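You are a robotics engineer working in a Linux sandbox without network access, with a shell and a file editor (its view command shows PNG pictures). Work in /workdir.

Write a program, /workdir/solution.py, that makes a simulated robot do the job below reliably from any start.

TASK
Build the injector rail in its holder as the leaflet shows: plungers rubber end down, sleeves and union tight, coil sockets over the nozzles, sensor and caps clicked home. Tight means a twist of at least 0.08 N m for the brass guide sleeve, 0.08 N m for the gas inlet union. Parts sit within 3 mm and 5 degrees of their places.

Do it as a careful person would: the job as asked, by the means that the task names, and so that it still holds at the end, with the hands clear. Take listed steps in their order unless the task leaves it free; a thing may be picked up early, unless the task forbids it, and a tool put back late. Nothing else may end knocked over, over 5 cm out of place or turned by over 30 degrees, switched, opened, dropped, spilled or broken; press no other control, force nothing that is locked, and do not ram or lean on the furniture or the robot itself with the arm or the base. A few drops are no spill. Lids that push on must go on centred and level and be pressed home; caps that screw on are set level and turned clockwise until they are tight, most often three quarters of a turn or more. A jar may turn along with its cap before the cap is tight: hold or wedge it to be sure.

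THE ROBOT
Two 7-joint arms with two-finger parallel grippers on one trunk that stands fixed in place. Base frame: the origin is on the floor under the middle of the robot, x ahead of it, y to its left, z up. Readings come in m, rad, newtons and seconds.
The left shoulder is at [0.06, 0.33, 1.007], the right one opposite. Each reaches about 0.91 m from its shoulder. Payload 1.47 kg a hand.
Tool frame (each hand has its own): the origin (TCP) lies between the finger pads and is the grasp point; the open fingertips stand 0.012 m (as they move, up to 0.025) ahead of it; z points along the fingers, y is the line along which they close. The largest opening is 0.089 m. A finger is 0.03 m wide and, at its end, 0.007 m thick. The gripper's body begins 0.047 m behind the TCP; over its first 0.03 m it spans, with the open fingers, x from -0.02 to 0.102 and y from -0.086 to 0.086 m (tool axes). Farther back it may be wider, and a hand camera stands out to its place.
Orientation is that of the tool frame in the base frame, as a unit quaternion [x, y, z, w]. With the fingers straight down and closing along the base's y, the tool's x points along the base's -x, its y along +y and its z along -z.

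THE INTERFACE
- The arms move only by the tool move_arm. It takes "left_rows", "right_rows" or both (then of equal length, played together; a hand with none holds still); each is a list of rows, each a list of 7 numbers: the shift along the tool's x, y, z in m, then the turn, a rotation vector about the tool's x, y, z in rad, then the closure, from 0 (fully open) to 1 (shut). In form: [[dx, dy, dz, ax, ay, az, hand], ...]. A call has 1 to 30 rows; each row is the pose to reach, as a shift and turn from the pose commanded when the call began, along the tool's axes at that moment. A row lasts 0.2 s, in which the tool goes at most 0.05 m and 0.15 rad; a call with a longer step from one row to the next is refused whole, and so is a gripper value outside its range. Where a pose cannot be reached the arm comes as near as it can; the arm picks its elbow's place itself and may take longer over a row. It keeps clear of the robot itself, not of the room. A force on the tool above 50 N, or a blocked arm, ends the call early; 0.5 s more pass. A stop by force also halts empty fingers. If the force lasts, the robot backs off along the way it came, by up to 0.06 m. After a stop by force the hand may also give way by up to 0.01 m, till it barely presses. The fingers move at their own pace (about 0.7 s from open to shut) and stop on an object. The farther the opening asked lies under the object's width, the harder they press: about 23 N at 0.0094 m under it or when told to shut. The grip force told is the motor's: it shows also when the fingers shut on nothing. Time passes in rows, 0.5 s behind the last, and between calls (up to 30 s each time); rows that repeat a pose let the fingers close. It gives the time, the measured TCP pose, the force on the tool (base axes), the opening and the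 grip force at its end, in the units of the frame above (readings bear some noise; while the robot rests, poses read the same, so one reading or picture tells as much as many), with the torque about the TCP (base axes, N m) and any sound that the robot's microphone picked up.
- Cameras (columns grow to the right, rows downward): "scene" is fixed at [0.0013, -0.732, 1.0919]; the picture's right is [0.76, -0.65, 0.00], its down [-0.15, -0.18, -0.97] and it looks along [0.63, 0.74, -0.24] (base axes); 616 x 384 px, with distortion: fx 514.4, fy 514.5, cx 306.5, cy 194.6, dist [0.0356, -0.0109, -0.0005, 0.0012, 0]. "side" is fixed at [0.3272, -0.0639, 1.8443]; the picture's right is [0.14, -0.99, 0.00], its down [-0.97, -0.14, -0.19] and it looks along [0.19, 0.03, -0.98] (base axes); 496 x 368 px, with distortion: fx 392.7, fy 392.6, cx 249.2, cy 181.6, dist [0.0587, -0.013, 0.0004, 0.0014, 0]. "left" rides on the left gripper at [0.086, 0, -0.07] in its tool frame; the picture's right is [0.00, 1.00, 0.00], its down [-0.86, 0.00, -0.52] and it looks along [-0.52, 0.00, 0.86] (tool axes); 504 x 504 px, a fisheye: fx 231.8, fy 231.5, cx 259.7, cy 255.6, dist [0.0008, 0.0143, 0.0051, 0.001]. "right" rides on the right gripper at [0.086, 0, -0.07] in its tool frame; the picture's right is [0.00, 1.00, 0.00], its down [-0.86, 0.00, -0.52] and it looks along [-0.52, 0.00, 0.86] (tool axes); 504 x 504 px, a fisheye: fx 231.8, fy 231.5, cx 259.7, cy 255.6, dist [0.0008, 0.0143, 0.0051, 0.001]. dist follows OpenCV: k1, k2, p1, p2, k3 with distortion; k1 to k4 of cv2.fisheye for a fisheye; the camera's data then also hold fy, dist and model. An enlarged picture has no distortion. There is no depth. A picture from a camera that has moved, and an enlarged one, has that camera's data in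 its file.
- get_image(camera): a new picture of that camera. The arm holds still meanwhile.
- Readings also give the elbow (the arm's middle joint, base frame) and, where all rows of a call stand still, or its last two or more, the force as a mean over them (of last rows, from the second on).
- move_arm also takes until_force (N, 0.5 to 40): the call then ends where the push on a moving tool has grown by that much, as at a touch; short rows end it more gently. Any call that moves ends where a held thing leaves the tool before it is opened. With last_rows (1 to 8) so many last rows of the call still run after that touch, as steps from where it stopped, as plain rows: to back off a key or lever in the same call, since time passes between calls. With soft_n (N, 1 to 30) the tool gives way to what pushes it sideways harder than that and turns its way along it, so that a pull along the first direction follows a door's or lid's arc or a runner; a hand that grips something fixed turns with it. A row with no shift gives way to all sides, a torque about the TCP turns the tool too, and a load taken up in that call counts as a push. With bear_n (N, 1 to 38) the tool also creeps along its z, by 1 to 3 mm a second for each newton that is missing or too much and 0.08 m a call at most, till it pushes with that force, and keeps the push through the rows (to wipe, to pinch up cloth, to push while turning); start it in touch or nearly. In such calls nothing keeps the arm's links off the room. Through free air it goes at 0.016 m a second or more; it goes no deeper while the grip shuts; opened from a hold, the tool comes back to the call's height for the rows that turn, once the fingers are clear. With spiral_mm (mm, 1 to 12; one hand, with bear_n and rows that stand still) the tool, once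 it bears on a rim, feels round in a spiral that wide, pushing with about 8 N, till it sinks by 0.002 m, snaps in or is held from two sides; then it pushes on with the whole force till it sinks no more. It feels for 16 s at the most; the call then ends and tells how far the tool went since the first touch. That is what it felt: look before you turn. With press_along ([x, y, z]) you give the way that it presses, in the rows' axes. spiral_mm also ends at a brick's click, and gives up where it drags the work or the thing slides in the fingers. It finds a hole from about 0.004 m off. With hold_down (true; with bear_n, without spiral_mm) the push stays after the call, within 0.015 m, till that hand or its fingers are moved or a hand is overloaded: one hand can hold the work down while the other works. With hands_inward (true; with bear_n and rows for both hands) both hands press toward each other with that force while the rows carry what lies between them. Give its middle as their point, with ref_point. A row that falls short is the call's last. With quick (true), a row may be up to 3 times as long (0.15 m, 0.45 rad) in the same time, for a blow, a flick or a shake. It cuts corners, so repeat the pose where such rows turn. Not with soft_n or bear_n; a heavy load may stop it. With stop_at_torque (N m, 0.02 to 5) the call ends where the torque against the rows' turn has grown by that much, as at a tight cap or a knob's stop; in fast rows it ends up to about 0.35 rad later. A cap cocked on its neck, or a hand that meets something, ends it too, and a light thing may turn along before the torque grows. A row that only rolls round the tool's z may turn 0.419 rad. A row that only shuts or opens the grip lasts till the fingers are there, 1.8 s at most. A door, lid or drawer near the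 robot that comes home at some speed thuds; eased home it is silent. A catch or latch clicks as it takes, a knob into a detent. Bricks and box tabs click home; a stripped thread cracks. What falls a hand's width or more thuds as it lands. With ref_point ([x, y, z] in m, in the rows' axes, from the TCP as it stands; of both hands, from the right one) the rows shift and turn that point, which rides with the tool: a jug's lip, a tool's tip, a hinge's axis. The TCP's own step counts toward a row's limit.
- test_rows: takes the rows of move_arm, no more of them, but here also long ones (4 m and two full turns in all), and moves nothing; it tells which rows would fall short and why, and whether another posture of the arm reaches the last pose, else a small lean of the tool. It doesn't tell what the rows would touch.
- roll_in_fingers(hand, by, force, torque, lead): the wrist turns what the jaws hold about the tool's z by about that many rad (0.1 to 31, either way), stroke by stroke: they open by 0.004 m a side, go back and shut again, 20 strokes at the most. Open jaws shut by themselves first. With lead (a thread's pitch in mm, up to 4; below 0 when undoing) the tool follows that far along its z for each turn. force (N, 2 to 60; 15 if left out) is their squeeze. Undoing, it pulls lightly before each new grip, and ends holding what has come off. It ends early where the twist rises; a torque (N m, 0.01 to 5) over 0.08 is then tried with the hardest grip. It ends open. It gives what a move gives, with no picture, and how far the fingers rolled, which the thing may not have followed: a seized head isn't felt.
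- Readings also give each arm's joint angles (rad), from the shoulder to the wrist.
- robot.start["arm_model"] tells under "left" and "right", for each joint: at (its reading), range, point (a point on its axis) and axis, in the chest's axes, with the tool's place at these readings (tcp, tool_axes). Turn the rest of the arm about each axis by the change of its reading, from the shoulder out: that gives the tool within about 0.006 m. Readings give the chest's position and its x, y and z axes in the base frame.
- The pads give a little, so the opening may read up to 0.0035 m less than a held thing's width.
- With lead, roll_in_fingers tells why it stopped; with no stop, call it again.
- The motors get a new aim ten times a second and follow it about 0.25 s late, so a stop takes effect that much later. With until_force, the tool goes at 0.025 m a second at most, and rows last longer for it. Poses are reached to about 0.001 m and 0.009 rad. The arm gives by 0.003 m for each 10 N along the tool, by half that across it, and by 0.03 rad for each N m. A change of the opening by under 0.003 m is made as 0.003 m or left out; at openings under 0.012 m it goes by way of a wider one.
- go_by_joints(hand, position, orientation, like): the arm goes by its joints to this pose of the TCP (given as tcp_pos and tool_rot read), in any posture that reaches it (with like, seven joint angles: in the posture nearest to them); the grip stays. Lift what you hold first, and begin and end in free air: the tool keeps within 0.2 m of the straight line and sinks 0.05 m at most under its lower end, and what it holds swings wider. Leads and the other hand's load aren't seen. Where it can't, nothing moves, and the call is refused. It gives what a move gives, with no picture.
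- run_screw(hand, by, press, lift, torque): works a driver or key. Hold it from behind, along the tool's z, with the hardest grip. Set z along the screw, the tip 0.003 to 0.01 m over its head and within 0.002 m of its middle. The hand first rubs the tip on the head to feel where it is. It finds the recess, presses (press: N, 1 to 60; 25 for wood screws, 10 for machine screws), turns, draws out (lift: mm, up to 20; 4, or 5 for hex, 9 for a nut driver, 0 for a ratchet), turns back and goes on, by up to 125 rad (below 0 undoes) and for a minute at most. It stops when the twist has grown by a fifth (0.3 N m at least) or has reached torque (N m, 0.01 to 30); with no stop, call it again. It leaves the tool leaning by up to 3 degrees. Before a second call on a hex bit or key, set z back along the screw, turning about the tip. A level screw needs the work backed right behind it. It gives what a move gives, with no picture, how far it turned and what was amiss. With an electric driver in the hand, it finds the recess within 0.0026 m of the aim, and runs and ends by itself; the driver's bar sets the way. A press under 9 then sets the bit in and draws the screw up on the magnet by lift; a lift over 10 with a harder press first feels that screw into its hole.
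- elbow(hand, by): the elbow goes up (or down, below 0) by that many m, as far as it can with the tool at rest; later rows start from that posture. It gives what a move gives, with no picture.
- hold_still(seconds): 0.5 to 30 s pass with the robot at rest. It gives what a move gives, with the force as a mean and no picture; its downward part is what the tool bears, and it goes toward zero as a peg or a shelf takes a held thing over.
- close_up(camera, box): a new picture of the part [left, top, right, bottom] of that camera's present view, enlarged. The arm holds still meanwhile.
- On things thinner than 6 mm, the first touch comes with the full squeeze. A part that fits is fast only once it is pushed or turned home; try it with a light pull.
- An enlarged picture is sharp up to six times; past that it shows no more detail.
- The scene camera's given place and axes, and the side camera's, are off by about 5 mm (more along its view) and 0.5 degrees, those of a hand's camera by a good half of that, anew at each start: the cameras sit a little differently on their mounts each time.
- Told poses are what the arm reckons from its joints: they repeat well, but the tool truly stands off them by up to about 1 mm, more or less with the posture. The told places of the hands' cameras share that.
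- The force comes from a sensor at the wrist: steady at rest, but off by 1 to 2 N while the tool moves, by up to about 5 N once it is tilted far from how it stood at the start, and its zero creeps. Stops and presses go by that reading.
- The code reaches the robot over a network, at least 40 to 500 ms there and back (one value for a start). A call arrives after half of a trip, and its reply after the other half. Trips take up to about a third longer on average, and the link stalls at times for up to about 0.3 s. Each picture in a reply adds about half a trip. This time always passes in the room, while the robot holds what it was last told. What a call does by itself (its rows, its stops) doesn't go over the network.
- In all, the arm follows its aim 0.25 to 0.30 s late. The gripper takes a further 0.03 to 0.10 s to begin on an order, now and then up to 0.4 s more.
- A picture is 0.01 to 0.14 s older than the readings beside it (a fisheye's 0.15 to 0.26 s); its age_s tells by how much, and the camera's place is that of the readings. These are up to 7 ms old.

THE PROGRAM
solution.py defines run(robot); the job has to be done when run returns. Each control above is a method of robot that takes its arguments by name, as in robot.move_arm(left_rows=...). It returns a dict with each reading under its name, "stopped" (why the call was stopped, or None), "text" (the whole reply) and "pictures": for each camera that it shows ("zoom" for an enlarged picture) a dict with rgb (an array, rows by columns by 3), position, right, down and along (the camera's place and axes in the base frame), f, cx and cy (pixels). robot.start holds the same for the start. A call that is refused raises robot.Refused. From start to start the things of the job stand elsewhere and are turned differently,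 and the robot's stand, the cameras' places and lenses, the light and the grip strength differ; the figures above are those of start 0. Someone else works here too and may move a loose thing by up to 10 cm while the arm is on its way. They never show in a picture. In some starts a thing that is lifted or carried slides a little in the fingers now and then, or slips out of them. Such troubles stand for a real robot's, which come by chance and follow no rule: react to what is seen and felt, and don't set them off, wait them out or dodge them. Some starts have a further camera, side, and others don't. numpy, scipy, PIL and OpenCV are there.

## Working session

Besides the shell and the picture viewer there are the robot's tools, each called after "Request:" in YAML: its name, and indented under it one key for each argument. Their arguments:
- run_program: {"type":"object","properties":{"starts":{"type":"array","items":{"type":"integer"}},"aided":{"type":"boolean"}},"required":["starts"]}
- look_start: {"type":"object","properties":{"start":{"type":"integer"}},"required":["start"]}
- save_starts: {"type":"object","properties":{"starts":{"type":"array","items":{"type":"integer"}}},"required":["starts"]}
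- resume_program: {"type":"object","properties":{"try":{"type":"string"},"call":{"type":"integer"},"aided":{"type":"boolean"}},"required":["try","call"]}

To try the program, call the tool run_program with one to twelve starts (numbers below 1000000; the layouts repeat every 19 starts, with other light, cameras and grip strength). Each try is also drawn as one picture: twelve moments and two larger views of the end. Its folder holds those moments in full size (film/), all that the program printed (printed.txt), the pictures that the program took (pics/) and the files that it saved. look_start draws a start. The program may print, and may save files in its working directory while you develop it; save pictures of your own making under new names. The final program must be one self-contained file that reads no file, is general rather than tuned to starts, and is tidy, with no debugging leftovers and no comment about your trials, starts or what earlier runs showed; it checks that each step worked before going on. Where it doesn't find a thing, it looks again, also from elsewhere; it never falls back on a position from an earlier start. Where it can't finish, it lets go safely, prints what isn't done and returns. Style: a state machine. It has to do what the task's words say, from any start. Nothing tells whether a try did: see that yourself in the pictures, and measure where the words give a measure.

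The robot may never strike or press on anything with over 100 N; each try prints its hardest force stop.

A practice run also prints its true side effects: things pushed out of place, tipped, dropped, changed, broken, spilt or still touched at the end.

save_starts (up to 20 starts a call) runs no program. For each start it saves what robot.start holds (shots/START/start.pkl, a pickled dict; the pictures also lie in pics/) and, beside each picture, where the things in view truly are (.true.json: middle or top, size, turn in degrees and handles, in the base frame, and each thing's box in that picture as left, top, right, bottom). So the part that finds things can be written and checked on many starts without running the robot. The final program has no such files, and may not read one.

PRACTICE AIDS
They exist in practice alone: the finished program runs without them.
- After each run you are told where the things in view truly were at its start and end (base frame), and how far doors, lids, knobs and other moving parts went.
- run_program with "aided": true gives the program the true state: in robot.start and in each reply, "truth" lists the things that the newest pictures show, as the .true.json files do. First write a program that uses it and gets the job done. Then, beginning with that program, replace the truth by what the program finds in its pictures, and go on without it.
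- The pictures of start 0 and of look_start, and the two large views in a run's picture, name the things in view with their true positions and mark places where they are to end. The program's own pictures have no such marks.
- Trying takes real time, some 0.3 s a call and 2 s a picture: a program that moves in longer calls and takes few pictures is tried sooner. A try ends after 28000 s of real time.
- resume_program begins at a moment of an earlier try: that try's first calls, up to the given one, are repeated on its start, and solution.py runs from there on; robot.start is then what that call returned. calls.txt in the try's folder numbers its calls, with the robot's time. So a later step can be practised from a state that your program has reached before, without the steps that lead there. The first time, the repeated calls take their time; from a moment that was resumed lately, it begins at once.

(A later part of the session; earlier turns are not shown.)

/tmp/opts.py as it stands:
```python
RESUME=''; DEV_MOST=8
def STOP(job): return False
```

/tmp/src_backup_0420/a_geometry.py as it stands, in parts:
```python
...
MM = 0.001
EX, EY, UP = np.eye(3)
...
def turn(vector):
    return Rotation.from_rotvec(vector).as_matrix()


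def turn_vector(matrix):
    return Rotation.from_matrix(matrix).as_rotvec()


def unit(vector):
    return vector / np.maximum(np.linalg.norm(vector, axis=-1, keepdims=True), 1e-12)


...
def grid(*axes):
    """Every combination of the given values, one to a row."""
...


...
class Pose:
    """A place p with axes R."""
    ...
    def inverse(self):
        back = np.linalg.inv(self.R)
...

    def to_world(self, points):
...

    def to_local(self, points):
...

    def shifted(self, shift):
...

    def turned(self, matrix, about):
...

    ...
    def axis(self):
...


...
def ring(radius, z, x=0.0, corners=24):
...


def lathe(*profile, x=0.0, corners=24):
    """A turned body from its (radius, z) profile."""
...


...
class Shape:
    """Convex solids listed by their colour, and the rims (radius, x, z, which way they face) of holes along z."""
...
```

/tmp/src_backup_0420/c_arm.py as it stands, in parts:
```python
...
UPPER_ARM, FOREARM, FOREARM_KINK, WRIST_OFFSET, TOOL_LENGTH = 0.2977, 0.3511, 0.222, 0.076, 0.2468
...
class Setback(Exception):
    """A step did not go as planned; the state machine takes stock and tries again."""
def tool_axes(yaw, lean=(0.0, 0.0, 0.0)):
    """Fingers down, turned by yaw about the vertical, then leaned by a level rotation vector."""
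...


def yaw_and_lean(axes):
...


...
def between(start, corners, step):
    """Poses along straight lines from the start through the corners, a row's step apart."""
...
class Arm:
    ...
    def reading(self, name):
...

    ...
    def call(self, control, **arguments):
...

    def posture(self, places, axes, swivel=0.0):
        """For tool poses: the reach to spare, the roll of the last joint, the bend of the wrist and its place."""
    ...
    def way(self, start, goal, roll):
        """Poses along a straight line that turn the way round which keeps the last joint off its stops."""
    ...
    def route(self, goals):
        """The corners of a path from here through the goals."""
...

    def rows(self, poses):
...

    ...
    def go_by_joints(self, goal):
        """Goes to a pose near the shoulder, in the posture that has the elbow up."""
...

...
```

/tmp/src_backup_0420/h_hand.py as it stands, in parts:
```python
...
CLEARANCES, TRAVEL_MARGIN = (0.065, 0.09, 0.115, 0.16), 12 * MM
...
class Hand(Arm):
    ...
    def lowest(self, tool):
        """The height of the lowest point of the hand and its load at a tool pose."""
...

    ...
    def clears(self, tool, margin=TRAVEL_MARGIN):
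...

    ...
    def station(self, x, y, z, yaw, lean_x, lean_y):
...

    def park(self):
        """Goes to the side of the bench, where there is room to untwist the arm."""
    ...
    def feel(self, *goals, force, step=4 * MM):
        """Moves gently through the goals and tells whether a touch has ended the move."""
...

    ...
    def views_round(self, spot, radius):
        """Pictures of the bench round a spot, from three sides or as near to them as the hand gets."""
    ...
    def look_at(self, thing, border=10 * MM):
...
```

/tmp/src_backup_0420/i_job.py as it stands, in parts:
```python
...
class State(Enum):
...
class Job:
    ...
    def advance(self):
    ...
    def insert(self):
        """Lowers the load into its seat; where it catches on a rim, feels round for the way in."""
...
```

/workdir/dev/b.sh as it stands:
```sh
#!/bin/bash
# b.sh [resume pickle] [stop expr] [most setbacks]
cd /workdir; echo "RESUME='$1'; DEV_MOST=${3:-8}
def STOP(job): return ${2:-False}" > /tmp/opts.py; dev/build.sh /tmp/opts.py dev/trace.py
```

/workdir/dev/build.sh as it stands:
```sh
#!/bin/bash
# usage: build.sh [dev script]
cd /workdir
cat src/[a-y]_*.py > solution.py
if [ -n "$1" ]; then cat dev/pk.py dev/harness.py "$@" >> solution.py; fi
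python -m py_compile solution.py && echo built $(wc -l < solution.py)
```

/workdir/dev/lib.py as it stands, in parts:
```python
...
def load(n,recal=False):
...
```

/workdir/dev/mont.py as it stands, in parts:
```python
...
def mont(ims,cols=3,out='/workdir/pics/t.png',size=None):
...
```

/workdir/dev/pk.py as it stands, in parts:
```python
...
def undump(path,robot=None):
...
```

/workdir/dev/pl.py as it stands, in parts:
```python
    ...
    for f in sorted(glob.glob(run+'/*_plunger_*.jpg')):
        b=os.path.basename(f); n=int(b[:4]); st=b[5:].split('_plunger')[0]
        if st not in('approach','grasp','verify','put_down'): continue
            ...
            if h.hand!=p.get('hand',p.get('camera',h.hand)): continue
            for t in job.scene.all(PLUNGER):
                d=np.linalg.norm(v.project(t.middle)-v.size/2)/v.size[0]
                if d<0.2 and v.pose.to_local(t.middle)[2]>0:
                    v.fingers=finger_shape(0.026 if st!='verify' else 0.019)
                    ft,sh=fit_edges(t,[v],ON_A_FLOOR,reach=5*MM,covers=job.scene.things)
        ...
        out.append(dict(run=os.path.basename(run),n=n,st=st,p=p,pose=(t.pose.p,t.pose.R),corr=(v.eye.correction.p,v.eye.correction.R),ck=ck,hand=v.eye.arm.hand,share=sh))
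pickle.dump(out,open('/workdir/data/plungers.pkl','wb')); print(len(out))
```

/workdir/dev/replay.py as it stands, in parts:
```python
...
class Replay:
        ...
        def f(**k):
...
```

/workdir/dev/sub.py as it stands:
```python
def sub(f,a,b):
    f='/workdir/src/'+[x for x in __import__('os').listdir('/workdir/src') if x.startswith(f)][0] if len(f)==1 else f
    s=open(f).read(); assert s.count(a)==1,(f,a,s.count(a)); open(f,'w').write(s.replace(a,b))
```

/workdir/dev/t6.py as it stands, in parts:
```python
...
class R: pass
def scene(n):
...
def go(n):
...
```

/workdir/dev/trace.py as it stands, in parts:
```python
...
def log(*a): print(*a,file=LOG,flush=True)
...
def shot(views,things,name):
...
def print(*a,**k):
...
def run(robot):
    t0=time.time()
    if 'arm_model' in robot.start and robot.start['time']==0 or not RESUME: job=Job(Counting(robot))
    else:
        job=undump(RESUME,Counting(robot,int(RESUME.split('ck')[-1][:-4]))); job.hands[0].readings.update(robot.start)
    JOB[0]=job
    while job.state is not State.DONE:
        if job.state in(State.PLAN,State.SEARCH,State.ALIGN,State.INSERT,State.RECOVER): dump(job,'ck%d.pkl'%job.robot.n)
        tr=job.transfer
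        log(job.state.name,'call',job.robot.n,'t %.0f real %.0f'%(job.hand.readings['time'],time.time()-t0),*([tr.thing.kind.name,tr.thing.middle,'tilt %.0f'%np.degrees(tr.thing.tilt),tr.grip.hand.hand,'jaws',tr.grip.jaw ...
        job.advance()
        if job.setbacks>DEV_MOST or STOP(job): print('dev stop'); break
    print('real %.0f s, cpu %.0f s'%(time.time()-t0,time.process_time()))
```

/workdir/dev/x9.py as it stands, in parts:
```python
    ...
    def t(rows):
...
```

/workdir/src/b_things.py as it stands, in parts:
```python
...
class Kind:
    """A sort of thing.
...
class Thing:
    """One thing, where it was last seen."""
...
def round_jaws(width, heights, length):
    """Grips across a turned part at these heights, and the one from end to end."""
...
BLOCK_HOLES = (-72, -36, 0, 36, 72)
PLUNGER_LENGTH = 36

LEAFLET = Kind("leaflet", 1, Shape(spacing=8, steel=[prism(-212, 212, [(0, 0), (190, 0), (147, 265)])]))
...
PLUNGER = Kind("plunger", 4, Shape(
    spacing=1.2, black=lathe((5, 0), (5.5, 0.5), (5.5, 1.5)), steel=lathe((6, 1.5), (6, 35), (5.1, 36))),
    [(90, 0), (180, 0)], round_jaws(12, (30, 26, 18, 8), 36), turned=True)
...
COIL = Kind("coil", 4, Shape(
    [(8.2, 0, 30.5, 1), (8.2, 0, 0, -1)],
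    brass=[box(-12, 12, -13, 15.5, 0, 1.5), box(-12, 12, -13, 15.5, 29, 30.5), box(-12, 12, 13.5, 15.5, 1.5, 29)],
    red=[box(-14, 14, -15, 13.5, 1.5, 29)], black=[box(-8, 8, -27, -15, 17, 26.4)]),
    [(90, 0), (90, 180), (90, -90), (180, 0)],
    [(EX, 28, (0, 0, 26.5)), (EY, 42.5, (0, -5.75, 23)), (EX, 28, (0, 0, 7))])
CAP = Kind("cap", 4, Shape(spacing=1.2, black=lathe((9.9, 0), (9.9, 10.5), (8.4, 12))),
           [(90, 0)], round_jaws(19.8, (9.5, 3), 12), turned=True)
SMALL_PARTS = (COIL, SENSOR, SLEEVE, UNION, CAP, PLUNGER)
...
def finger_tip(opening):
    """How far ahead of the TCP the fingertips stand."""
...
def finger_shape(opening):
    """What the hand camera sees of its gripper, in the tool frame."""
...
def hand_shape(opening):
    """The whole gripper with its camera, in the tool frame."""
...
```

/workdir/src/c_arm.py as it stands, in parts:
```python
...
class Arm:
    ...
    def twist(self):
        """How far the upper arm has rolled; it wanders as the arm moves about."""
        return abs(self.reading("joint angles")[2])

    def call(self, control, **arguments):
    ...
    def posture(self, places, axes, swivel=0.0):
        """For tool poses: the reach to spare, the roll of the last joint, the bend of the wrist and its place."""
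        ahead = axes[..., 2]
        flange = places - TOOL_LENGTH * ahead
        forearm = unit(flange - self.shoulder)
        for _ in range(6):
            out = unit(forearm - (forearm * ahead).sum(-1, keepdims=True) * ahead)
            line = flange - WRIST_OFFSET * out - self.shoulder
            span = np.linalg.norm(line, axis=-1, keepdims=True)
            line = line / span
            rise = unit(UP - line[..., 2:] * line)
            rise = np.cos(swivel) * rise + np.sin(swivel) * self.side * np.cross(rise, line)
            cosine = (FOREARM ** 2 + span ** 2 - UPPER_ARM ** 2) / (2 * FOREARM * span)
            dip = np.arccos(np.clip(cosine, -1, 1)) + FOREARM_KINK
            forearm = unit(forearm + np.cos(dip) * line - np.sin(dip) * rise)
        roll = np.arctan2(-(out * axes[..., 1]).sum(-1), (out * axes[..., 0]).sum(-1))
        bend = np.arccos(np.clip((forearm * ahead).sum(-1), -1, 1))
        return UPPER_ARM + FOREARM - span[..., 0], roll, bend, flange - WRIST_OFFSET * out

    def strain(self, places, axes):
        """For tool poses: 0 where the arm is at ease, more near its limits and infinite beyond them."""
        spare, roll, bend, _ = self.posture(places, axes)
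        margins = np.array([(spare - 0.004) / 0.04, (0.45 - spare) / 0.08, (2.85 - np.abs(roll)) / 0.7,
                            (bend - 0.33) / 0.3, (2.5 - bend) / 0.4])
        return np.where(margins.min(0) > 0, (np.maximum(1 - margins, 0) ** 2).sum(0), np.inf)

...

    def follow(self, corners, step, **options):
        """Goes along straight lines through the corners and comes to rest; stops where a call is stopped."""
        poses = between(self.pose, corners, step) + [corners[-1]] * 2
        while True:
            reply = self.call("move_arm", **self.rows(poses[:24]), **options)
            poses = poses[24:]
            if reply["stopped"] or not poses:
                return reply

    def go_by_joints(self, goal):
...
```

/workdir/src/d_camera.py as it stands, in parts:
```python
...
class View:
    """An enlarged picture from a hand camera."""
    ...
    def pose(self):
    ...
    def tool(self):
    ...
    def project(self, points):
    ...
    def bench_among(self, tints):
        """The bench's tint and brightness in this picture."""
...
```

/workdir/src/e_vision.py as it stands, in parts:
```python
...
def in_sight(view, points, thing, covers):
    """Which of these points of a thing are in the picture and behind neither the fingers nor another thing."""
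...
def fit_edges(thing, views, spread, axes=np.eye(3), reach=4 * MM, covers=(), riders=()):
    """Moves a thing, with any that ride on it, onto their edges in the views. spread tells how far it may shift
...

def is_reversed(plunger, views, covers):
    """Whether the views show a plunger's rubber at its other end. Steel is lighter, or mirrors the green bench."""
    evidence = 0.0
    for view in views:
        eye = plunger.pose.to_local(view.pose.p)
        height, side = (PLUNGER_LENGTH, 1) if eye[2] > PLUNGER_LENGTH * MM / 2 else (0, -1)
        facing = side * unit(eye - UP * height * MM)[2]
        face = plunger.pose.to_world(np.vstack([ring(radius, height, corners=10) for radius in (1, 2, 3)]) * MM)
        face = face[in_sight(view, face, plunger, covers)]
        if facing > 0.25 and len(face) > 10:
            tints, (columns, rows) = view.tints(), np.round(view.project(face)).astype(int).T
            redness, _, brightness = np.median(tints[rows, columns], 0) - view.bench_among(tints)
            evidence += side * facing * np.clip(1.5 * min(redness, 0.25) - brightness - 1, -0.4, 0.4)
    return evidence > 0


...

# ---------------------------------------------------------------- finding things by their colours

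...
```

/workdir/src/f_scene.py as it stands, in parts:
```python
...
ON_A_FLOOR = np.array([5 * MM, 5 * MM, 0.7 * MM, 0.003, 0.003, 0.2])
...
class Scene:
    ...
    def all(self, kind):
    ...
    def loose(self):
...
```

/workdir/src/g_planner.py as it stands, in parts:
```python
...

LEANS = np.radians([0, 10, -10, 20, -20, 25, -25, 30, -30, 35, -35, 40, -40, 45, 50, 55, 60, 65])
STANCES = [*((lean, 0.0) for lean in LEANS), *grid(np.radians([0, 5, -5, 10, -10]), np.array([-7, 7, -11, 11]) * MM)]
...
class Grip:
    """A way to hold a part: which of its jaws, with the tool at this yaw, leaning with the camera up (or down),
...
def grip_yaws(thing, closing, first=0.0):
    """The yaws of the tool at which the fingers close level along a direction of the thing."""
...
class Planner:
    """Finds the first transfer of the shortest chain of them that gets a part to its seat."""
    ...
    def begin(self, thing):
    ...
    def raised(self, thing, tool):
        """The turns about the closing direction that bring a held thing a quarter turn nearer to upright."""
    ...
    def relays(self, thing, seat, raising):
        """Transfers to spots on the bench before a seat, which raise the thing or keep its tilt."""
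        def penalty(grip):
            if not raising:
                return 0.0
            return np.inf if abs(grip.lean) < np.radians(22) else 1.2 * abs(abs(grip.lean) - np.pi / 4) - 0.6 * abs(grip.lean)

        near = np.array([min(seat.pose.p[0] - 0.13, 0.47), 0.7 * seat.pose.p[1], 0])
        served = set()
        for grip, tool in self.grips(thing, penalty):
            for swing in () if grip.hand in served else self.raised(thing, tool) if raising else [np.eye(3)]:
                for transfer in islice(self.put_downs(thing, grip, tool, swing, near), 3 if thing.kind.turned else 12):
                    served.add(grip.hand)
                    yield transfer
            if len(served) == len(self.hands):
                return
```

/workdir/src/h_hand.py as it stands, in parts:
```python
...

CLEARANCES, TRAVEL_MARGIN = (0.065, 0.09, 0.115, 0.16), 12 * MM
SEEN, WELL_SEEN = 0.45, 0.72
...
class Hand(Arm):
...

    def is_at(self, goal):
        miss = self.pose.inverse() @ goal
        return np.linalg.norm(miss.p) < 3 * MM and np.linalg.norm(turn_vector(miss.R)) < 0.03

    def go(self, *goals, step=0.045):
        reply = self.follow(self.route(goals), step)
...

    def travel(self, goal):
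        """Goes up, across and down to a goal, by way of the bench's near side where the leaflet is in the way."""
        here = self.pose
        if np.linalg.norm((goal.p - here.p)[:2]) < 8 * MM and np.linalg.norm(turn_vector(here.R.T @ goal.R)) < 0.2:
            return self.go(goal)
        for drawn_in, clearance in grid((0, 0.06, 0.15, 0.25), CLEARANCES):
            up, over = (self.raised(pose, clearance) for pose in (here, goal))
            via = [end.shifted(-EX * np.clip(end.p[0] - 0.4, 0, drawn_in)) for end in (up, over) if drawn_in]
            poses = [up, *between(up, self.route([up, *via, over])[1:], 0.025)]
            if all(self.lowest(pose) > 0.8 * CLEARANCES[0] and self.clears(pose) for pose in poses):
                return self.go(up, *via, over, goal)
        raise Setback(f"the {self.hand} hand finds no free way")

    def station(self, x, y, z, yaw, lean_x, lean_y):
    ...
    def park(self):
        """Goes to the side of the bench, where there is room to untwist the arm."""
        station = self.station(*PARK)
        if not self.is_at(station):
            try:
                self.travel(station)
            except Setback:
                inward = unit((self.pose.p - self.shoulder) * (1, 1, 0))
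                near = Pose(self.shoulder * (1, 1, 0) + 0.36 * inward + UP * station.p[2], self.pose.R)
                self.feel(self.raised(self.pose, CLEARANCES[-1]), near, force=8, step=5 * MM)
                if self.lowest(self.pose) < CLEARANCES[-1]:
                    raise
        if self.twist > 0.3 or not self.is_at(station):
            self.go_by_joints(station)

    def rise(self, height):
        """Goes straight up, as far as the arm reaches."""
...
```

```bash
cd /workdir; python - <<'E'
exec(open('dev/sub.py').read())
sub('c','''        """How far the upper arm has rolled; it wanders as the arm moves about."""
        return abs(self.reading("joint angles")[2])
''','''        """How far the upper arm or the forearm has rolled; they wander as the arm moves about."""
        joints = self.reading("joint angles")
        return max(abs(joints[2]), 0.4 * abs(joints[4]))

    def is_at(self, goal):
        miss = self.pose.inverse() @ goal
        return np.linalg.norm(miss.p) < 3 * MM and np.linalg.norm(turn_vector(miss.R)) < 0.03
''')
sub('h','''    def is_at(self, goal):
        miss = self.pose.inverse() @ goal
        return np.linalg.norm(miss.p) < 3 * MM and np.linalg.norm(turn_vector(miss.R)) < 0.03

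''','')
sub('c','''        """For tool poses: the reach to spare, the roll of the last joint, the bend of the wrist and its place."""''',
'''        """For tool poses: the reach to spare, the roll of the last joint, the bend of the wrist, the wrist's place,
        and the angle between the way that the wrist bends and straight down."""''')
sub('c','''        return UPPER_ARM + FOREARM - span[..., 0], roll, bend, flange - WRIST_OFFSET * out
''','''        over = np.sin(dip) * line + np.cos(dip) * rise
        askew = np.arccos(np.clip(-(over * ahead).sum(-1) / np.maximum(np.sin(bend), 1e-6), -1, 1))
        return UPPER_ARM + FOREARM - span[..., 0], roll, bend, flange - WRIST_OFFSET * out, askew
''')
sub('c','''        spare, roll, bend, _ = self.posture(places, axes)''','''        spare, roll, bend, _, askew = self.posture(places, axes)''')
sub('c','''(bend - 0.33) / 0.3, (2.5 - bend) / 0.4])''','''(bend - 0.33) / 0.3, (2.5 - bend) / 0.4, (1.9 - askew) / 0.5])''')
sub('c','''    def follow(self, corners, step, **options):
        """Goes along straight lines through the corners and comes to rest; stops where a call is stopped."""
        poses = between(self.pose, corners, step) + [corners[-1]] * 2
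        while True:
            reply = self.call("move_arm", **self.rows(poses[:24]), **options)
            poses = poses[24:]
            if reply["stopped"] or not poses:
                return reply
''','''    def can_follow(self, corners):
        """Whether the joints allow this path, from the posture that the arm has now."""
        return "every row is in reach" in self.robot.test_rows(**self.rows(corners))["text"]

    def follow(self, corners, step, **options):
        """Goes along straight lines through the corners and comes to rest, unless it is stopped or falls short."""
        poses = between(self.pose, corners, step) + [corners[-1]] * 2
        while True:
            part, poses = poses[:24], poses[24:]
            reply = self.call("move_arm", **self.rows(part), **options)
            if reply["stopped"] or not poses or ("out of reach" in reply["text"] and not self.is_at(part[-1])):
                return reply
''')
sub('h','''    def travel(self, goal):
        """Goes up, across and down to a goal, by way of the bench's near side where the leaflet is in the way."""
        here = self.pose
        if np.linalg.norm((goal.p - here.p)[:2]) < 8 * MM and np.linalg.norm(turn_vector(here.R.T @ goal.R)) < 0.2:
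            return self.go(goal)
        for drawn_in, clearance in grid((0, 0.06, 0.15, 0.25), CLEARANCES):
            up, over = (self.raised(pose, clearance) for pose in (here, goal))
            via = [end.shifted(-EX * np.clip(end.p[0] - 0.4, 0, drawn_in)) for end in (up, over) if drawn_in]
            poses = [up, *between(up, self.route([up, *via, over])[1:], 0.025)]
            if all(self.lowest(pose) > 0.8 * CLEARANCES[0] and self.clears(pose) for pose in poses):
                return self.go(up, *via, over, goal)
        raise Setback(f"the {self.hand} hand finds no free way")
''','''    def drawn_in(self, tool, distance, clearance):
        """A pose nearer to the robot, where the leaflet is out of the way; the nearer, the less it leans."""
        yaw, lean = yaw_and_lean(tool.R)
        place = tool.p - EX * np.clip(tool.p[0] - 0.4, 0, distance)
        return self.raised(Pose(place, tool_axes(yaw, lean * (1 - distance / DETOURS[-1]))), clearance)

    def way_to(self, goal):
        """The corners of a way up, across and down to a goal that is clear and that the joints allow, or None."""
        for detour in DETOURS:
            for clearance in CLEARANCES:
                up, over = (self.raised(pose, clearance) for pose in (self.pose, goal))
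                corners = [up, *(self.drawn_in(end, detour, clearance) for end in (up, over) if detour), over, goal]
                across = [up, *between(up, self.route(corners[:-1])[1:], 0.025)]
                if all(self.lowest(pose) > 0.8 * CLEARANCES[0] and self.clears(pose) for pose in across):
                    if self.can_follow(self.route(corners)):
                        return corners
                    break
        return None

    def travel(self, goal):
        """Goes to a goal; where there is no way from here, by way of the side of the bench."""
        here = self.pose
        if np.linalg.norm((goal.p - here.p)[:2]) < 8 * MM and np.linalg.norm(turn_vector(here.R.T @ goal.R)) < 0.2:
            return self.go(goal)
        corners = self.way_to(goal)
        if not corners:
            self.park()
            corners = self.way_to(goal)
        if not corners:
            raise Setback(f"the {self.hand} hand finds no free way")
        return self.go(*corners)
''')
sub('h','''            try:
                self.travel(station)
            except Setback:
                inward = unit((self.pose.p - self.shoulder) * (1, 1, 0))
                near = Pose(self.shoulder * (1, 1, 0) + 0.36 * inward + UP * station.p[2], self.pose.R)
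                self.feel(self.raised(self.pose, CLEARANCES[-1]), near, force=8, step=5 * MM)
                if self.lowest(self.pose) < CLEARANCES[-1]:
                    raise
        if self.twist > 0.3 or not self.is_at(station):
            self.go_by_joints(station)
''','''            if corners := self.way_to(station):
                self.go(*corners)
            else:
                self.withdraw(station.p[2])
        if self.twist > 0.3 or not self.is_at(station):
            self.go_by_joints(station)

    def withdraw(self, height):
        """Feels its way up and toward the shoulder, without turning the tool."""
        outward = unit((self.pose.p - self.shoulder) * (1, 1, 0))
        near = Pose(self.shoulder * (1, 1, 0) + 0.36 * outward + UP * height, self.pose.R)
        self.feel(self.raised(self.pose, CLEARANCES[-1]), near, force=8, step=5 * MM)
        if self.lowest(self.pose) < CLEARANCES[-1]:
            raise Setback(f"the {self.hand} hand cannot withdraw")
''')
sub('h','''CLEARANCES, TRAVEL_MARGIN = (0.065, 0.09, 0.115, 0.16), 12 * MM''','''CLEARANCES, DETOURS, TRAVEL_MARGIN = (0.065, 0.09, 0.115, 0.16), (0, 0.06, 0.15, 0.25), 12 * MM''')
E
(python dev/t6.py "range(0,19,2)" > /tmp/a.txt &  python dev/t6.py "range(1,19,2)" > /tmp/b.txt; wait); cat /tmp/a.txt /tmp/b.txt | sort -n | cut -c1-330
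```

```text
0 t6 rai: l; plu: l; l; l; l; sle: r(3,-30,66) r; r(0,-35,61) l; l(0,-35,61) l; r(0,0,0) r(3,-30,66) l; sen: l(2,-25,65) l; uni: r(2,10,10) r(2,55,42) r; coi: r; l; l; r(0,0,0) l; cap: l; l; l; l(0,20,20) r;
1 t15 rai: l; plu: l; l; l; l(0,0,0) r; sle: r(0,0,0) r(0,-40,55) r; r(0,10,10) r(0,50,45) r; r(0,0,0) r(3,-30,65) r; r(0,0,0) r(0,50,46) r; sen: l(0,0,0) r(2,-40,50) r; uni: r(2,0,0) l(2,55,42) r; coi: r; l; r; l(0,-20,20) r; cap: r; l; r(0,35,35) r; r(0,10,10) r;
2 t5 rai: l; plu: l; l; l; l; sle: r(0,-35,61) r; r(0,-35,61) r; r(3,-30,66) r; r(4,10,10) l(0,-35,60) l; sen: l(0,0,0) l(2,-40,50) l; uni: l(2,10,10) l(2,55,42) l; coi: l; l; l; l(1,10,10) l; cap: l; l; l; r;
3 t12 rai: l; plu: l; l; l(0,10,10) l; l(0,10,10) l; sle: l(0,50,46) l; r(0,30,30) r(0,-40,55) r; r(4,20,20) l(0,-40,55) l; r(4,25,25) l(0,50,46) l; sen: l(0,0,0) l(2,-35,55) l; uni: r(2,0,0) r(2,55,42) r; coi: r; l; l; r(0,35,35) l; cap: l; l; r; r(0,0,0) l;
4 t12 rai: [coi]r(0,0,0) r; plu: l; l(0,0,0) r; l(0,0,0) r; l(0,0,0) r; sle: r(0,-35,61) r; r(0,-35,61) r; r(0,0,0) l(0,-35,61) l; r(0,10,10) r(0,-40,55) r; sen: l(0,55,35) l; uni: r(1,10,10) r(2,55,42) r; coi: r; r; r; l; cap: l; l(0,20,20) r; r(0,20,20) r; l(0,0,0) r;
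5 t9 rai: l; plu: l; l; l; l(3,55,55)! l; sle: l(0,-35,60) l; r(0,-35,60) r; r(0,-35,61) l; l(0,10,10) l(0,-40,55) l; sen: l(2,-35,55) l; uni: r(1,55,42) r; coi: l; l; r; r(0,0,0) l; cap: l; l; l; r(0,-20,20) r;
6 t4 rai: [plu]l(0,0,0) l; plu: l; l; l; l; sle: r(0,50,45) r; r(0,-35,61) r; r(0,-35,61) l; l(0,-35,61) l; sen: l(2,-40,50) l; uni: l(1,55,42) l; coi: l; l; l; l; cap: l; l; l; r;
7 t5 rai: l; plu: l; l; l; l(0,10,10) l; sle: r(0,50,46) r; r(0,55,41) r; l(0,50,46) l; r(0,0,0) r(0,-35,61) r; sen: l(2,-40,50) l; uni: r(1,55,42) r; coi: r; l; l; l(0,20,20) l; cap: r; r; l; l;
8 t15 rai: r; plu: r; l; l; l(0,0,0) r; sle: r(3,-35,61) r; r(0,0,0) r(0,50,45) r; r(0,0,0) r(0,-35,61) r; r(0,-10,10) l(0,-40,55) l; sen: l(0,-5,5 o-7) l(2,-40,50) l; uni: r(1,55,42) r; coi: r; r; r; r(0,25,25) r; cap: r; r; r; r(0,-35,35) r;
9 t4 rai: l; plu: l; l; l; l(0,50,40) l; sle: l(0,-35,61) l; r(0,-35,61) r; r(0,-35,60) r; r(0,-40,56) l; sen: l(3,5,5 o-11) l(2,-25,65) l; uni: l(2,55,42) l; coi: r; l; r; l; cap: l; l; r; l;
10 t4 rai: r; plu: l; l; l; r(0,50,40) r; sle: l(0,50,46) l; r(0,-35,60) r; r(0,-40,56) r; r(3,20,20) r(0,50,46) r; sen: l(0,55,35) l; uni: r(2,0,0) l(2,55,42) r; coi: r; r; l; r; cap: l; l; r; r;
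11 t8 rai: l; plu: l; l; l; l; sle: r(0,50,46) l; r(0,-35,61) l; r(0,50,46) l; r(0,0,0) l(0,-35,61) l; sen: [cap]l(0,45,45) l(3,25,25) l(2,-40,50) l; uni: r(3,60,60) l(2,55,42) l; coi: l; l; l(0,20,20) l; r(1,10,10) l; cap: l; l; r(0,0,0) l; r(0,0,0) l;
12 t7 rai: l; plu: l; l; l; l; sle: r(0,50,46) r; r(0,-35,61) r; r(0,50,46) l; r(0,0,0) r(0,50,46) l; sen: l(2,-25,65) l; uni: r(1,55,42) r; coi: l; l; l(0,20,20) l; l(0,20,20) l; cap: l; r; r; l;
13 t13 rai: r; plu: l; l; l; l; sle: r(0,50,46) r; l(0,-35,60) l; l(0,-35,60) l; r(0,0,0) r(0,-35,61) r; sen: l; uni: l(3,10,10 o-11) r(2,55,42) r; coi: r; l; l; l(1,35,35) l; cap: r; r; l; l(0,10,10) l(0,65,25) l;
14 t8 rai: l; plu: l; l; l; l; sle: r(3,-30,66) r; r(3,-30,66) r; l(0,-35,61) l; l(0,10,10) l(0,-35,61) l; sen: l(0,0,0) r(2,-40,50) l; uni: r(2,-10,10) r(2,55,42) r; coi: l; l; l; r; cap: r; r; l; r;
15 t5 rai: r; plu: l; l; l; l; sle: l(0,50,46) l; l(0,-35,61) l; r(0,50,45) r; r(0,10,10) r(0,50,45) r; sen: l(0,0,0) l(2,-35,55) l; uni: r(2,55,42) r; coi: r; l; r; r; cap: r; r; l; r;
16 t13 rai: r; plu: l; l(0,10,10) r; l(0,-25,65) r; l(3,0,0) l(0,-35,55) r; sle: r(0,50,46) r; r(3,-30,66) r; r(0,50,46) r; r(0,-35,35) r(0,-40,55) r; sen: l(0,-25,25) l(0,55,35) l; uni: r(2,0,0) l(2,55,42) r; coi: r; r; l; r(1,20,20) r; cap: l; r; r; l(0,0,0) r;
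17 t12 rai: r; plu: l; l; l; l; sle: l(0,50,45) l; r(0,-35,61) r; r(1,0,0) r(3,-30,65) r; r(0,0,0) l(1,-40,55) l; sen: l(2,-25,65) l; uni: l(1,55,42) l; coi: l; l; l; l; cap: l; l; r; l;
18 t12 rai: l; plu: l; l; l; l; sle: r(0,50,46) r; r(0,-35,61) r; l(0,25,25) l(0,-40,55) l; l(0,10,10) l(0,50,45) l; sen: l(0,0,0) l(2,-25,65) l; uni: r(1,55,42) r; coi: r; r; l; r; cap: r; r; l; l;
```

```bash
cd /workdir; grep -E "^APPROACH.*(cap|coil)" runs/024_start10/trace.txt | sed -E 's/ +/ /g' | cut -c1-150; python - <<'E'
exec(open('dev/sub.py').read())
sub('dev/trace.py',"    JOB[0]=job\n","    JOB[0]=job\n    if 'HACK' in globals(): HACK(job)\n")
sub('dev/b.sh','/tmp/opts.py dev/trace.py','/tmp/opts.py dev/trace.py $4')
E
cat > /tmp/hack.py <<'E'
def HACK(job):
    caps=[c for c in job.scene.loose() if c.kind is CAP]; c=min(caps,key=lambda c:np.linalg.norm(c.middle-(0.45,0,0)))
    for o in caps:
        if o is not c: o.kind=Kind('clutter',0,o.shape)
    CAP.count=1
    c.pose=c.pose@Pose(UP*0.012,turn(EX*np.pi))
E
```

```text
APPROACH call 368 t 1116 real 627 coil [ 0.48 -0.05 0.02] tilt 0 right jaws 0 lean 0 open 42.0 -> coil D
APPROACH call 385 t 1151 real 652 coil [0.41 0.02 0.02] tilt 0 right jaws 0 lean 0 open 42.0 -> coil B
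APPROACH call 401 t 1180 real 668 coil [0.64 0.31 0.02] tilt 0 left jaws 0 lean 0 open 42.0 -> coil C
APPROACH call 417 t 1213 real 684 coil [ 0.51 -0.3 0.01] tilt 0 right jaws 0 lean 0 open 42.0 -> coil A
APPROACH call 437 t 1251 real 710 cap [0.55 0.18 0.01] tilt 0 left jaws 0 lean 0 open 33.8 -> cap A
APPROACH call 456 t 1286 real 730 cap [0.72 0.31 0.01] tilt 0 left jaws 0 lean 0 open 33.8 -> cap B
APPROACH call 474 t 1319 real 747 cap [ 0.63 -0.24 0.01] tilt 0 right jaws 0 lean 0 open 33.8 -> cap D
APPROACH call 493 t 1355 real 769 cap [ 0.72 -0.3 0.01] tilt 0 right jaws 0 lean 0 open 33.8 -> cap C
```

```bash
cd /workdir; ls runs/024_start10/ck* | sort -V | head -2; cat > /tmp/hack.py <<'E'
def HACK(job):
    S=job.scene; c=min(S.all(CAP),key=lambda c:np.linalg.norm(c.middle-(0.45,0,0)))
    c.pose=c.pose@Pose(UP*0.012,turn(EX*np.pi))
    for i in range(2):
        job.planner.begin(c); job.transfer=next(job.planner.relays(c,S.seats[0],True)); job.state=State.APPROACH
        while job.state not in(State.PLAN,State.RECOVER): log(job.state.name,'call',job.robot.n); job.advance()
    h=job.hand; h.closure=0
    for v in h.views_round(c.middle,0.025): shot([v],[c],'round')
    h.travel(Pose(c.middle+UP*0.06,tool_axes(0.3,(0,-0.5,0)))); shot([h.look_at(c)],[c],'top')
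    job.state=State.DONE
E
dev/b.sh /workdir/runs/024_start10/ck58.pkl False 8 /tmp/hack.py
```

```text
runs/024_start10/ck59.pkl
runs/024_start10/ck65.pkl
built 2087
```

Request:
resume_program:
  try: "024_start10"
  call: 58

```text
start 10: the program crashed; ended at 113 s after 0 calls; force stops 0; side effects: none; picture: runs/026_start10/film.png
truly, at the start (base frame, m): injector rail middle [0.553, 0.008, 0.755], turned -89.0 degrees; injector plunger middle [0.656, 0.236, 0.746], turned 103.0 degrees; injector coil middle [0.646, 0.309, 0.755], turned 20.0 degrees; injector plunger middle [0.721, 0.178, 0.768], turned -85.0 degrees; injector coil middle [0.413, 0.02, 0.755], turned 102.0 degrees; injector plunger middle [0.724, 0.142, 0.768], turned -85.0 degrees; injector coil middle [0.475, -0.047, 0.755], turned -74.0 degrees; injector plunger middle [0.636, 0.218, 0.758], turned -48.0 degrees; injector coil middle [0.509, -0.307, 0.755], turned -29.0 degrees; brass guide sleeve middle [0.584, -0.359, 0.75], turned -66.0 degrees; coil retaining cap middle [0.725, 0.309, 0.746], turned -80.0 degrees; brass guide sleeve middle [0.527, -0.192, 0.75], turned 55.0 degrees; coil retaining cap middle [0.554, 0.184, 0.746], turned 19.0 degrees; brass guide sleeve middle [0.822, -0.327, 0.75], turned 174.0 degrees; coil retaining cap middle [0.721, -0.304, 0.746], turned -32.0 degrees; brass guide sleeve middle [0.406, -0.152, 0.75], turned 101.0 degrees
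truly, at the end (base frame, m): injector rail middle [0.553, 0.008, 0.755], turned -89.0 degrees; injector plunger middle [0.656, 0.236, 0.746], turned 103.0 degrees; injector coil middle [0.646, 0.309, 0.755], turned 20.0 degrees; injector plunger middle [0.721, 0.178, 0.768], turned -85.0 degrees; injector coil middle [0.413, 0.02, 0.755], turned 102.0 degrees; injector plunger middle [0.724, 0.142, 0.768], turned -85.0 degrees; injector coil middle [0.475, -0.047, 0.755], turned -74.0 degrees; injector plunger middle [0.636, 0.218, 0.758], turned -48.0 degrees; injector coil middle [0.509, -0.307, 0.755], turned -29.0 degrees; brass guide sleeve middle [0.584, -0.359, 0.75], turned -66.0 degrees; coil retaining cap middle [0.725, 0.309, 0.746], turned -80.0 degrees; brass guide sleeve middle [0.527, -0.192, 0.75], turned 55.0 degrees; coil retaining cap middle [0.554, 0.184, 0.746], turned 19.0 degrees; brass guide sleeve middle [0.822, -0.327, 0.75], turned 174.0 degrees; coil retaining cap middle [0.721, -0.304, 0.746], turned -32.0 degrees; brass guide sleeve middle [0.406, -0.152, 0.75], turned 101.0 degrees
Traceback (most recent call last):
  File "solution.py", line 2068, in run
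    job=undump(RESUME,Counting(robot,int(RESUME.split('ck')[-1][:-4]))); job.hands[0].readings.update(robot.start)
  File "solution.py", line 2000, in undump
    return U(open(path,'rb')).load()
             ~~~~^^^^^^^^^^^
FileNotFoundError: [Errno 2] No such file or directory: '/workdir/runs/024_start10/ck58.pkl'
```

```bash
cd /workdir; dev/b.sh /workdir/runs/024_start10/ck59.pkl False 8 /tmp/hack.py
```

```text
built 2087
```

Request:
resume_program:
  try: "024_start10"
  call: 59

```text
start 10: the program crashed; ended at 149 s after 17 calls; force stops 0; side effects: none; picture: runs/027_start10/film.png
truly, at the start (base frame, m): injector rail middle [0.553, 0.008, 0.755], turned -89.0 degrees; injector plunger middle [0.656, 0.236, 0.746], turned 103.0 degrees; injector coil middle [0.646, 0.309, 0.755], turned 20.0 degrees; injector plunger middle [0.721, 0.178, 0.768], turned -85.0 degrees; injector coil middle [0.413, 0.02, 0.755], turned 102.0 degrees; injector plunger middle [0.724, 0.142, 0.768], turned -85.0 degrees; injector coil middle [0.475, -0.047, 0.755], turned -74.0 degrees; injector plunger middle [0.636, 0.218, 0.758], turned -48.0 degrees; injector coil middle [0.509, -0.307, 0.755], turned -29.0 degrees; brass guide sleeve middle [0.584, -0.359, 0.75], turned -66.0 degrees; coil retaining cap middle [0.725, 0.309, 0.746], turned -80.0 degrees; brass guide sleeve middle [0.527, -0.192, 0.75], turned 55.0 degrees; coil retaining cap middle [0.554, 0.184, 0.746], turned 19.0 degrees; brass guide sleeve middle [0.822, -0.327, 0.75], turned 174.0 degrees; coil retaining cap middle [0.721, -0.304, 0.746], turned -32.0 degrees; brass guide sleeve middle [0.406, -0.152, 0.75], turned 101.0 degrees
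truly, at the end (base frame, m): injector rail middle [0.553, 0.008, 0.755], turned -89.0 degrees; injector plunger middle [0.656, 0.236, 0.746], turned 103.0 degrees; injector coil middle [0.646, 0.309, 0.755], turned 20.0 degrees; injector plunger middle [0.721, 0.178, 0.768], turned -85.0 degrees; injector coil middle [0.413, 0.02, 0.755], turned 102.0 degrees; injector plunger middle [0.724, 0.142, 0.768], turned -85.0 degrees; injector coil middle [0.475, -0.047, 0.755], turned -74.0 degrees; injector plunger middle [0.636, 0.218, 0.758], turned -48.0 degrees; injector coil middle [0.509, -0.307, 0.755], turned -29.0 degrees; brass guide sleeve middle [0.584, -0.359, 0.75], turned -66.0 degrees; coil retaining cap middle [0.725, 0.309, 0.746], turned -80.0 degrees; brass guide sleeve middle [0.527, -0.192, 0.75], turned 55.0 degrees; coil retaining cap middle [0.454, 0.161, 0.746], turned -11.0 degrees; brass guide sleeve middle [0.822, -0.327, 0.75], turned 174.0 degrees; coil retaining cap middle [0.721, -0.304, 0.746], turned -32.0 degrees; brass guide sleeve middle [0.406, -0.152, 0.75], turned 101.0 degrees
put_down: a cap did not stay as it was set down
approach: a cap is not where it was
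Traceback (most recent call last):
  File "solution.py", line 1688, in advance
    self.state = getattr(self, self.state.name.lower())()
                 ~~~~~~~~~~~~~~~~~~~~~~~~~~~~~~~~~~~~~~^^
  File "solution.py", line 1772, in approach
    raise Lost(part, "is not where it was")
<run_path>.Lost: a cap is not where it was

During handling of the above exception, another exception occurred:

Traceback (most recent call last):
  File "solution.py", line 2070, in run
    if 'HACK' in globals(): HACK(job)
                            ~~~~^^^^^
  File "solution.py", line 2083, in HACK
    while job.state not in(State.PLAN,State.RECOVER): log(job.state.name,'call',job.robot.n); job.advance()
                                                                                              ~~~~~~~~~~~^^
  File "solution.py", line 1693, in advance
    self.scene.things.remove(trouble.thing)
    ~~~~~~~~~~~~~~~~~~~~~~~~^^^^^^^^^^^^^^^
ValueError: list.remove(x): x not in list
```

```bash
cd /workdir; cat runs/027_start10/trace.txt | sed -E 's/ +/ /g' | cut -c1-200; ls runs/027_start10/*.jpg; python - <<'E'
import sys,glob,cv2; sys.path.insert(0,'dev'); from mont import mont
mont([cv2.imread(f)[...,::-1] for f in sorted(glob.glob('runs/027_start10/*.jpg'))][:5],5,size=320)
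E
```

```text
APPROACH call 59
 measure cap share 0.69 n 1 first 0.69 d [-1.02 0.32 -0.53] [-0.28 0.01 0.13]
 measure plunger share 0.00 n 1 first 0.00 d [0. 0. 0.] [0. 0. 0.]
GRASP call 62
 measure cap share 0.83 n 1 first 0.83 d [-0.38 0.03 0.66] [ 0.22 0.01 -0.1 ]
PUT_DOWN call 66
 measure cap load share 0.91 n 1 first 0.91 d [-1.03 0.35 0.15] [0.02 0.31 0.06]
 70 move_arm {'until_force': 4} TOUCH w19.9 [-0.4 -0.1 0.7] 
 measure cap share 0.10 n 1 first 0.10 d [0. 0. 0.] [0. 0. 0.]
!! put_down: a cap did not stay as it was set down
APPROACH call 73
 measure cap share 0.12 n 1 first 0.12 d [0. 0. 0.] [0. 0. 0.]
!! approach: a cap is not where it was
runs/027_start10/0062_approach_cap_0.jpg
runs/027_start10/0062_approach_plunger_1.jpg
runs/027_start10/0064_grasp_cap_2.jpg
runs/027_start10/0069_put_down_cap_3.jpg
runs/027_start10/0073_put_down_cap_4.jpg
runs/027_start10/0076_approach_cap_5.jpg
```

View /workdir/pics/t.png

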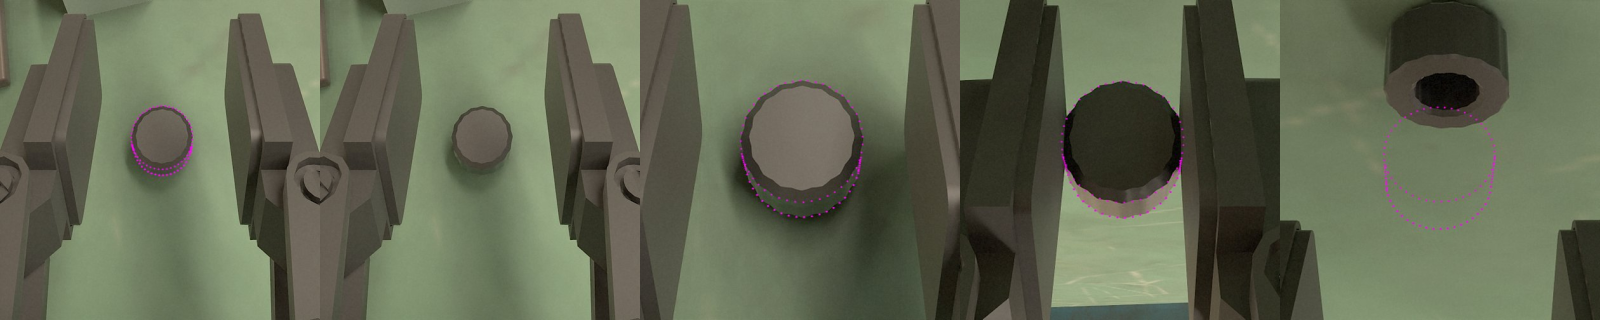

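```bash
cd /workdir; cat > /tmp/q.py <<'E'
exec(open('/workdir/dev/lib.py').read())
for kind,rests in((CAP,[(180,0),(90,0)]),(COIL,[(180,0),(90,0),(90,180),(90,-90)])):
  for r in rests:
    K=Kind('x',1,kind.shape,[r]); t=Thing(kind,K.rests[1])
    for j,(cl,w,m) in enumerate(kind.jaws):
      for yaw in grip_yaws(t,cl)[:2 if r[0]==90 or not kind.turned else 1]:
        o=[]
        for lean in np.radians([25,30,40,50,60,65]):
          for off in (0,):
            g=Grip(None,j,yaw,lean,off); tool=g.tool(t)
            for sw in Planner.raised(None,t,tool):
                tt=Thing(kind,t.pose.turned(sw,t.middle)); tl=tool.turned(sw,t.middle).shifted(-UP*tt.bottom)
                if -tl.axis[2]>np.cos(np.radians(67)):
                    c=tl.to_local(tt.pose.to_world(m))/MM
                    o.append('%d:%.1f(%.0f,%.0f)'%(round(np.degrees(lean)),1.2-tl.to_world(hand_shape(w).corners)[:,2].min()/MM,16-abs(c[0]),finger_tip(w)/MM-c[2]))
        if o: print(kind.name,r,'jaws',j,*o)
E
python /tmp/q.py
```

```text
cap (180, 0) jaws 0 25:66.4(7,0) 30:56.6(6,0) 40:35.5(6,-0) 50:12.8(5,-0) 60:7.8(4,-0) 65:6.1(4,-0)
cap (180, 0) jaws 1 25:63.0(12,3) 30:54.3(10,2) 40:34.8(9,2) 50:13.5(7,3) 60:10.1(6,4) 65:9.4(6,5)
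cap (90, 0) jaws 0 25:63.5(5,6) 30:54.8(4,6) 40:35.2(3,7) 50:14.0(2,9) 60:10.5(2,10) 65:9.9(3,12)
cap (90, 0) jaws 1 25:70.0(5,6) 30:61.3(4,6) 40:41.7(3,7) 50:20.5(2,9) 60:17.0(2,10) 65:16.4(3,12)
coil (180, 0) jaws 0 25:49.4(13,-3) 30:39.7(13,-3) 40:18.6(11,-5) 50:-4.0(9,-6) 60:-9.3(8,-7) 65:-11.0(7,-7)
coil (180, 0) jaws 0 25:60.9(5,1) 30:51.2(5,1) 40:30.1(4,1) 50:7.5(4,1) 60:2.2(3,1) 65:0.5(3,2)
coil (180, 0) jaws 1 25:60.3(6,4) 30:51.5(5,4) 40:31.8(4,5) 50:10.4(4,6) 60:5.5(4,7) 65:4.6(3,8)
coil (180, 0) jaws 1 25:60.3(6,4) 30:51.5(5,4) 40:31.8(4,5) 50:10.4(4,6) 60:5.5(4,7) 65:4.6(3,8)
coil (180, 0) jaws 2 25:46.1(14,-0) 30:37.4(15,-1) 40:17.9(14,-2) 50:-3.3(12,-3) 60:-7.0(10,-3) 65:-7.6(9,-2)
coil (180, 0) jaws 2 25:57.6(10,4) 30:48.9(9,4) 40:29.4(7,4) 50:8.2(6,4) 60:4.5(5,5) 65:3.9(5,6)
coil (90, 0) jaws 1 25:50.6(10,4) 30:42.0(8,4) 40:22.6(7,4) 50:1.5(6,4) 60:-3.0(5,6) 65:-3.6(5,7)
coil (90, 180) jaws 1 25:50.6(10,4) 30:42.0(8,4) 40:22.6(7,4) 50:1.5(6,4) 60:-3.0(5,6) 65:-3.6(5,7)
coil (90, -90) jaws 0 25:46.6(7,5) 30:37.9(6,5) 40:18.4(5,6) 50:-2.8(4,6) 60:-6.5(4,8) 65:-7.1(4,9)
coil (90, -90) jaws 2 25:66.1(7,5) 30:57.4(6,5) 40:37.9(5,6) 50:16.7(4,6) 60:13.0(4,8) 65:12.4(4,9)
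```

```bash
cd /workdir; python - <<'E'
exec(open('dev/sub.py').read())
s=open('src/e_vision.py').read(); a=s.index('def is_reversed'); b=s.index('# ---------------------------------------------------------------- finding things by their colours')
s=s[:a]+'''def foot_likeness(view, thing, height, covers):
    """How much the end face at this height looks like the foot, from -1 to 1. A plunger's rubber is dark, where
    steel is lighter or mirrors the green bench; a cap's hole is darker than the ring round it."""
    tints, samples = view.tints(), []
    for radii in ((1, 2, 3), (6.5, 7, 7.5))[:1 + (thing.kind is CAP)]:
        points = thing.pose.to_world(np.vstack([ring(radius, height / MM, corners=10) for radius in radii]) * MM)
        columns, rows = np.round(view.project(points[in_sight(view, points, thing, covers)])).astype(int).T
        if len(rows) < 10:
            return 0.0
        samples.append(np.median(tints[rows, columns], 0))
    redness, _, brightness = samples[0] - (samples[1] if thing.kind is CAP else view.bench_among(tints))
    darkness = -brightness - 0.3 if thing.kind is CAP else 1.5 * min(redness, 0.25) - brightness - 1
    return float(np.clip(darkness / 0.4, -1, 1))


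def right_way_round(thing, views, covers):
    """A thing's pose, turned end for end if it is a plunger or a cap whose foot shows at its other end."""
    length, against = thing.shape.corners[:, 2].max(), 0.0
    for view in views if thing.kind in (PLUNGER, CAP) else ():
        eye = thing.pose.to_local(view.pose.p)
        height, side = (length, 1) if eye[2] > length / 2 else (0.0, -1)
        facing = side * unit(eye - UP * height)[2]
        if facing > 0.25:
            against += side * facing * foot_likeness(view, thing, height, covers)
    return thing.pose @ Pose(UP * length, turn(EX * np.pi)) if against > 0 else thing.pose


'''+s[b:]
open('src/e_vision.py','w').write(s)
sub('b','PLUNGER_LENGTH = 36\n','')
sub('b','''CAP = Kind("cap", 4, Shape(spacing=1.2, black=lathe((9.9, 0), (9.9, 10.5), (8.4, 12))),
           [(90, 0)], round_jaws(19.8, (9.5, 3), 12), turned=True)''','''CAP = Kind("cap", 4, Shape([(5.2, 0, 0, -1)], 1.2, black=lathe((9.9, 0), (9.9, 10.5), (8.4, 12))),
           [(90, 0), (180, 0)], round_jaws(19.8, (9.5, 3), 12), turned=True)''')
sub('g','50, 55, 60, 65])','50, 55, 60, 65, 70])')
sub('g','''            return np.inf if abs(grip.lean) < np.radians(22) else 1.2 * abs(abs(grip.lean) - np.pi / 4) - 0.6 * abs(grip.lean)
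''','''            lean = abs(grip.lean)
            return np.inf if lean < np.radians(22) or grip.offset else weight * abs(lean - best_lean) - 0.6 * lean
''')
sub('g','''        near = np.array([min(seat.pose.p[0] - 0.13, 0.47)''','''        best_lean, weight = (LEANS[-1], 8.0) if thing.kind is CAP else (np.pi / 4, 1.2)
        near = np.array([min(seat.pose.p[0] - 0.13, 0.47)''')
E
sed -e "s/_plunger_/_cap_/g; s/'_plunger'/'_cap'/; s/all(PLUNGER)/all(CAP)/; s/plungers.pkl/caps.pkl/; s/0.026 if st!='verify' else 0.019/0.034 if st!='verify' else 0.027/" dev/pl.py > /tmp/cp.py; python /tmp/cp.py; cat > /tmp/q.py <<'E'
exec(open('/workdir/dev/lib.py').read())
D=pickle.load(open('/workdir/data/caps.pkl','rb')); o=[]
for d in D:
    job=undump('/workdir/runs/%s/ck%d.pkl'%(d['run'],d['ck'])); h=[h for h in job.hands if h.hand==d['hand']][0]; v=View(d['p'],h.eye); t=Thing(CAP,Pose(*d['pose']))
    v.fingers=finger_shape(0.034); o.append(foot_likeness(v,t,0.012,[]))
print(np.sort(o)[-12:],np.median(o))
R=Replay('024_start10',59); h=R.job.hands[0]; f=sorted(glob.glob('/workdir/runs/027_start10/pics/*zoom.json'))
for g in f[-2:]:
    p=json.load(open(g)); p['rgb']=cv2.imread(g[:-4]+'png')[...,::-1].copy(); v=View(p,h.eye); v.fingers=finger_shape(0.034)
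    t,sh=fit_edges(Thing(CAP,Pose((0.454,0.161,0))@CAP.rests[2]),[v],ON_A_FLOOR,reach=6*MM); u,s2=fit_edges(Thing(CAP,Pose((0.454,0.161,0))),[v],ON_A_FLOOR,reach=6*MM); print(sh,s2,foot_likeness(v,t,0,[]),right_way_round(u,[v],[]).axis,right_way_round(t,[v],[]).axis)
    T=v.tints()
    for r in(1,3,4,6,7,8): px=np.round(v.project(t.pose.to_world(ring(r,0)*MM))).astype(int); print(r,np.median(T[px[:,1].clip(0,v.size[1]-1),px[:,0]],0),end='')
E
python /tmp/q.py
```

```text
Traceback (most recent call last):
  File "/tmp/cp.py", line 14, in <module>
    job=undump(run+'/ck%d.pkl'%ck); p=json.load(open(pics[n])); p['rgb']=cv2.imread(pics[n][:-4]+'png')[...,::-1].copy()
                                                     ~~~~^^^
KeyError: 523
Traceback (most recent call last):
  File "/tmp/q.py", line 2, in <module>
    D=pickle.load(open('/workdir/data/caps.pkl','rb')); o=[]
                  ~~~~^^^^^^^^^^^^^^^^^^^^^^^^^^^^^^^
FileNotFoundError: [Errno 2] No such file or directory: '/workdir/data/caps.pkl'
```

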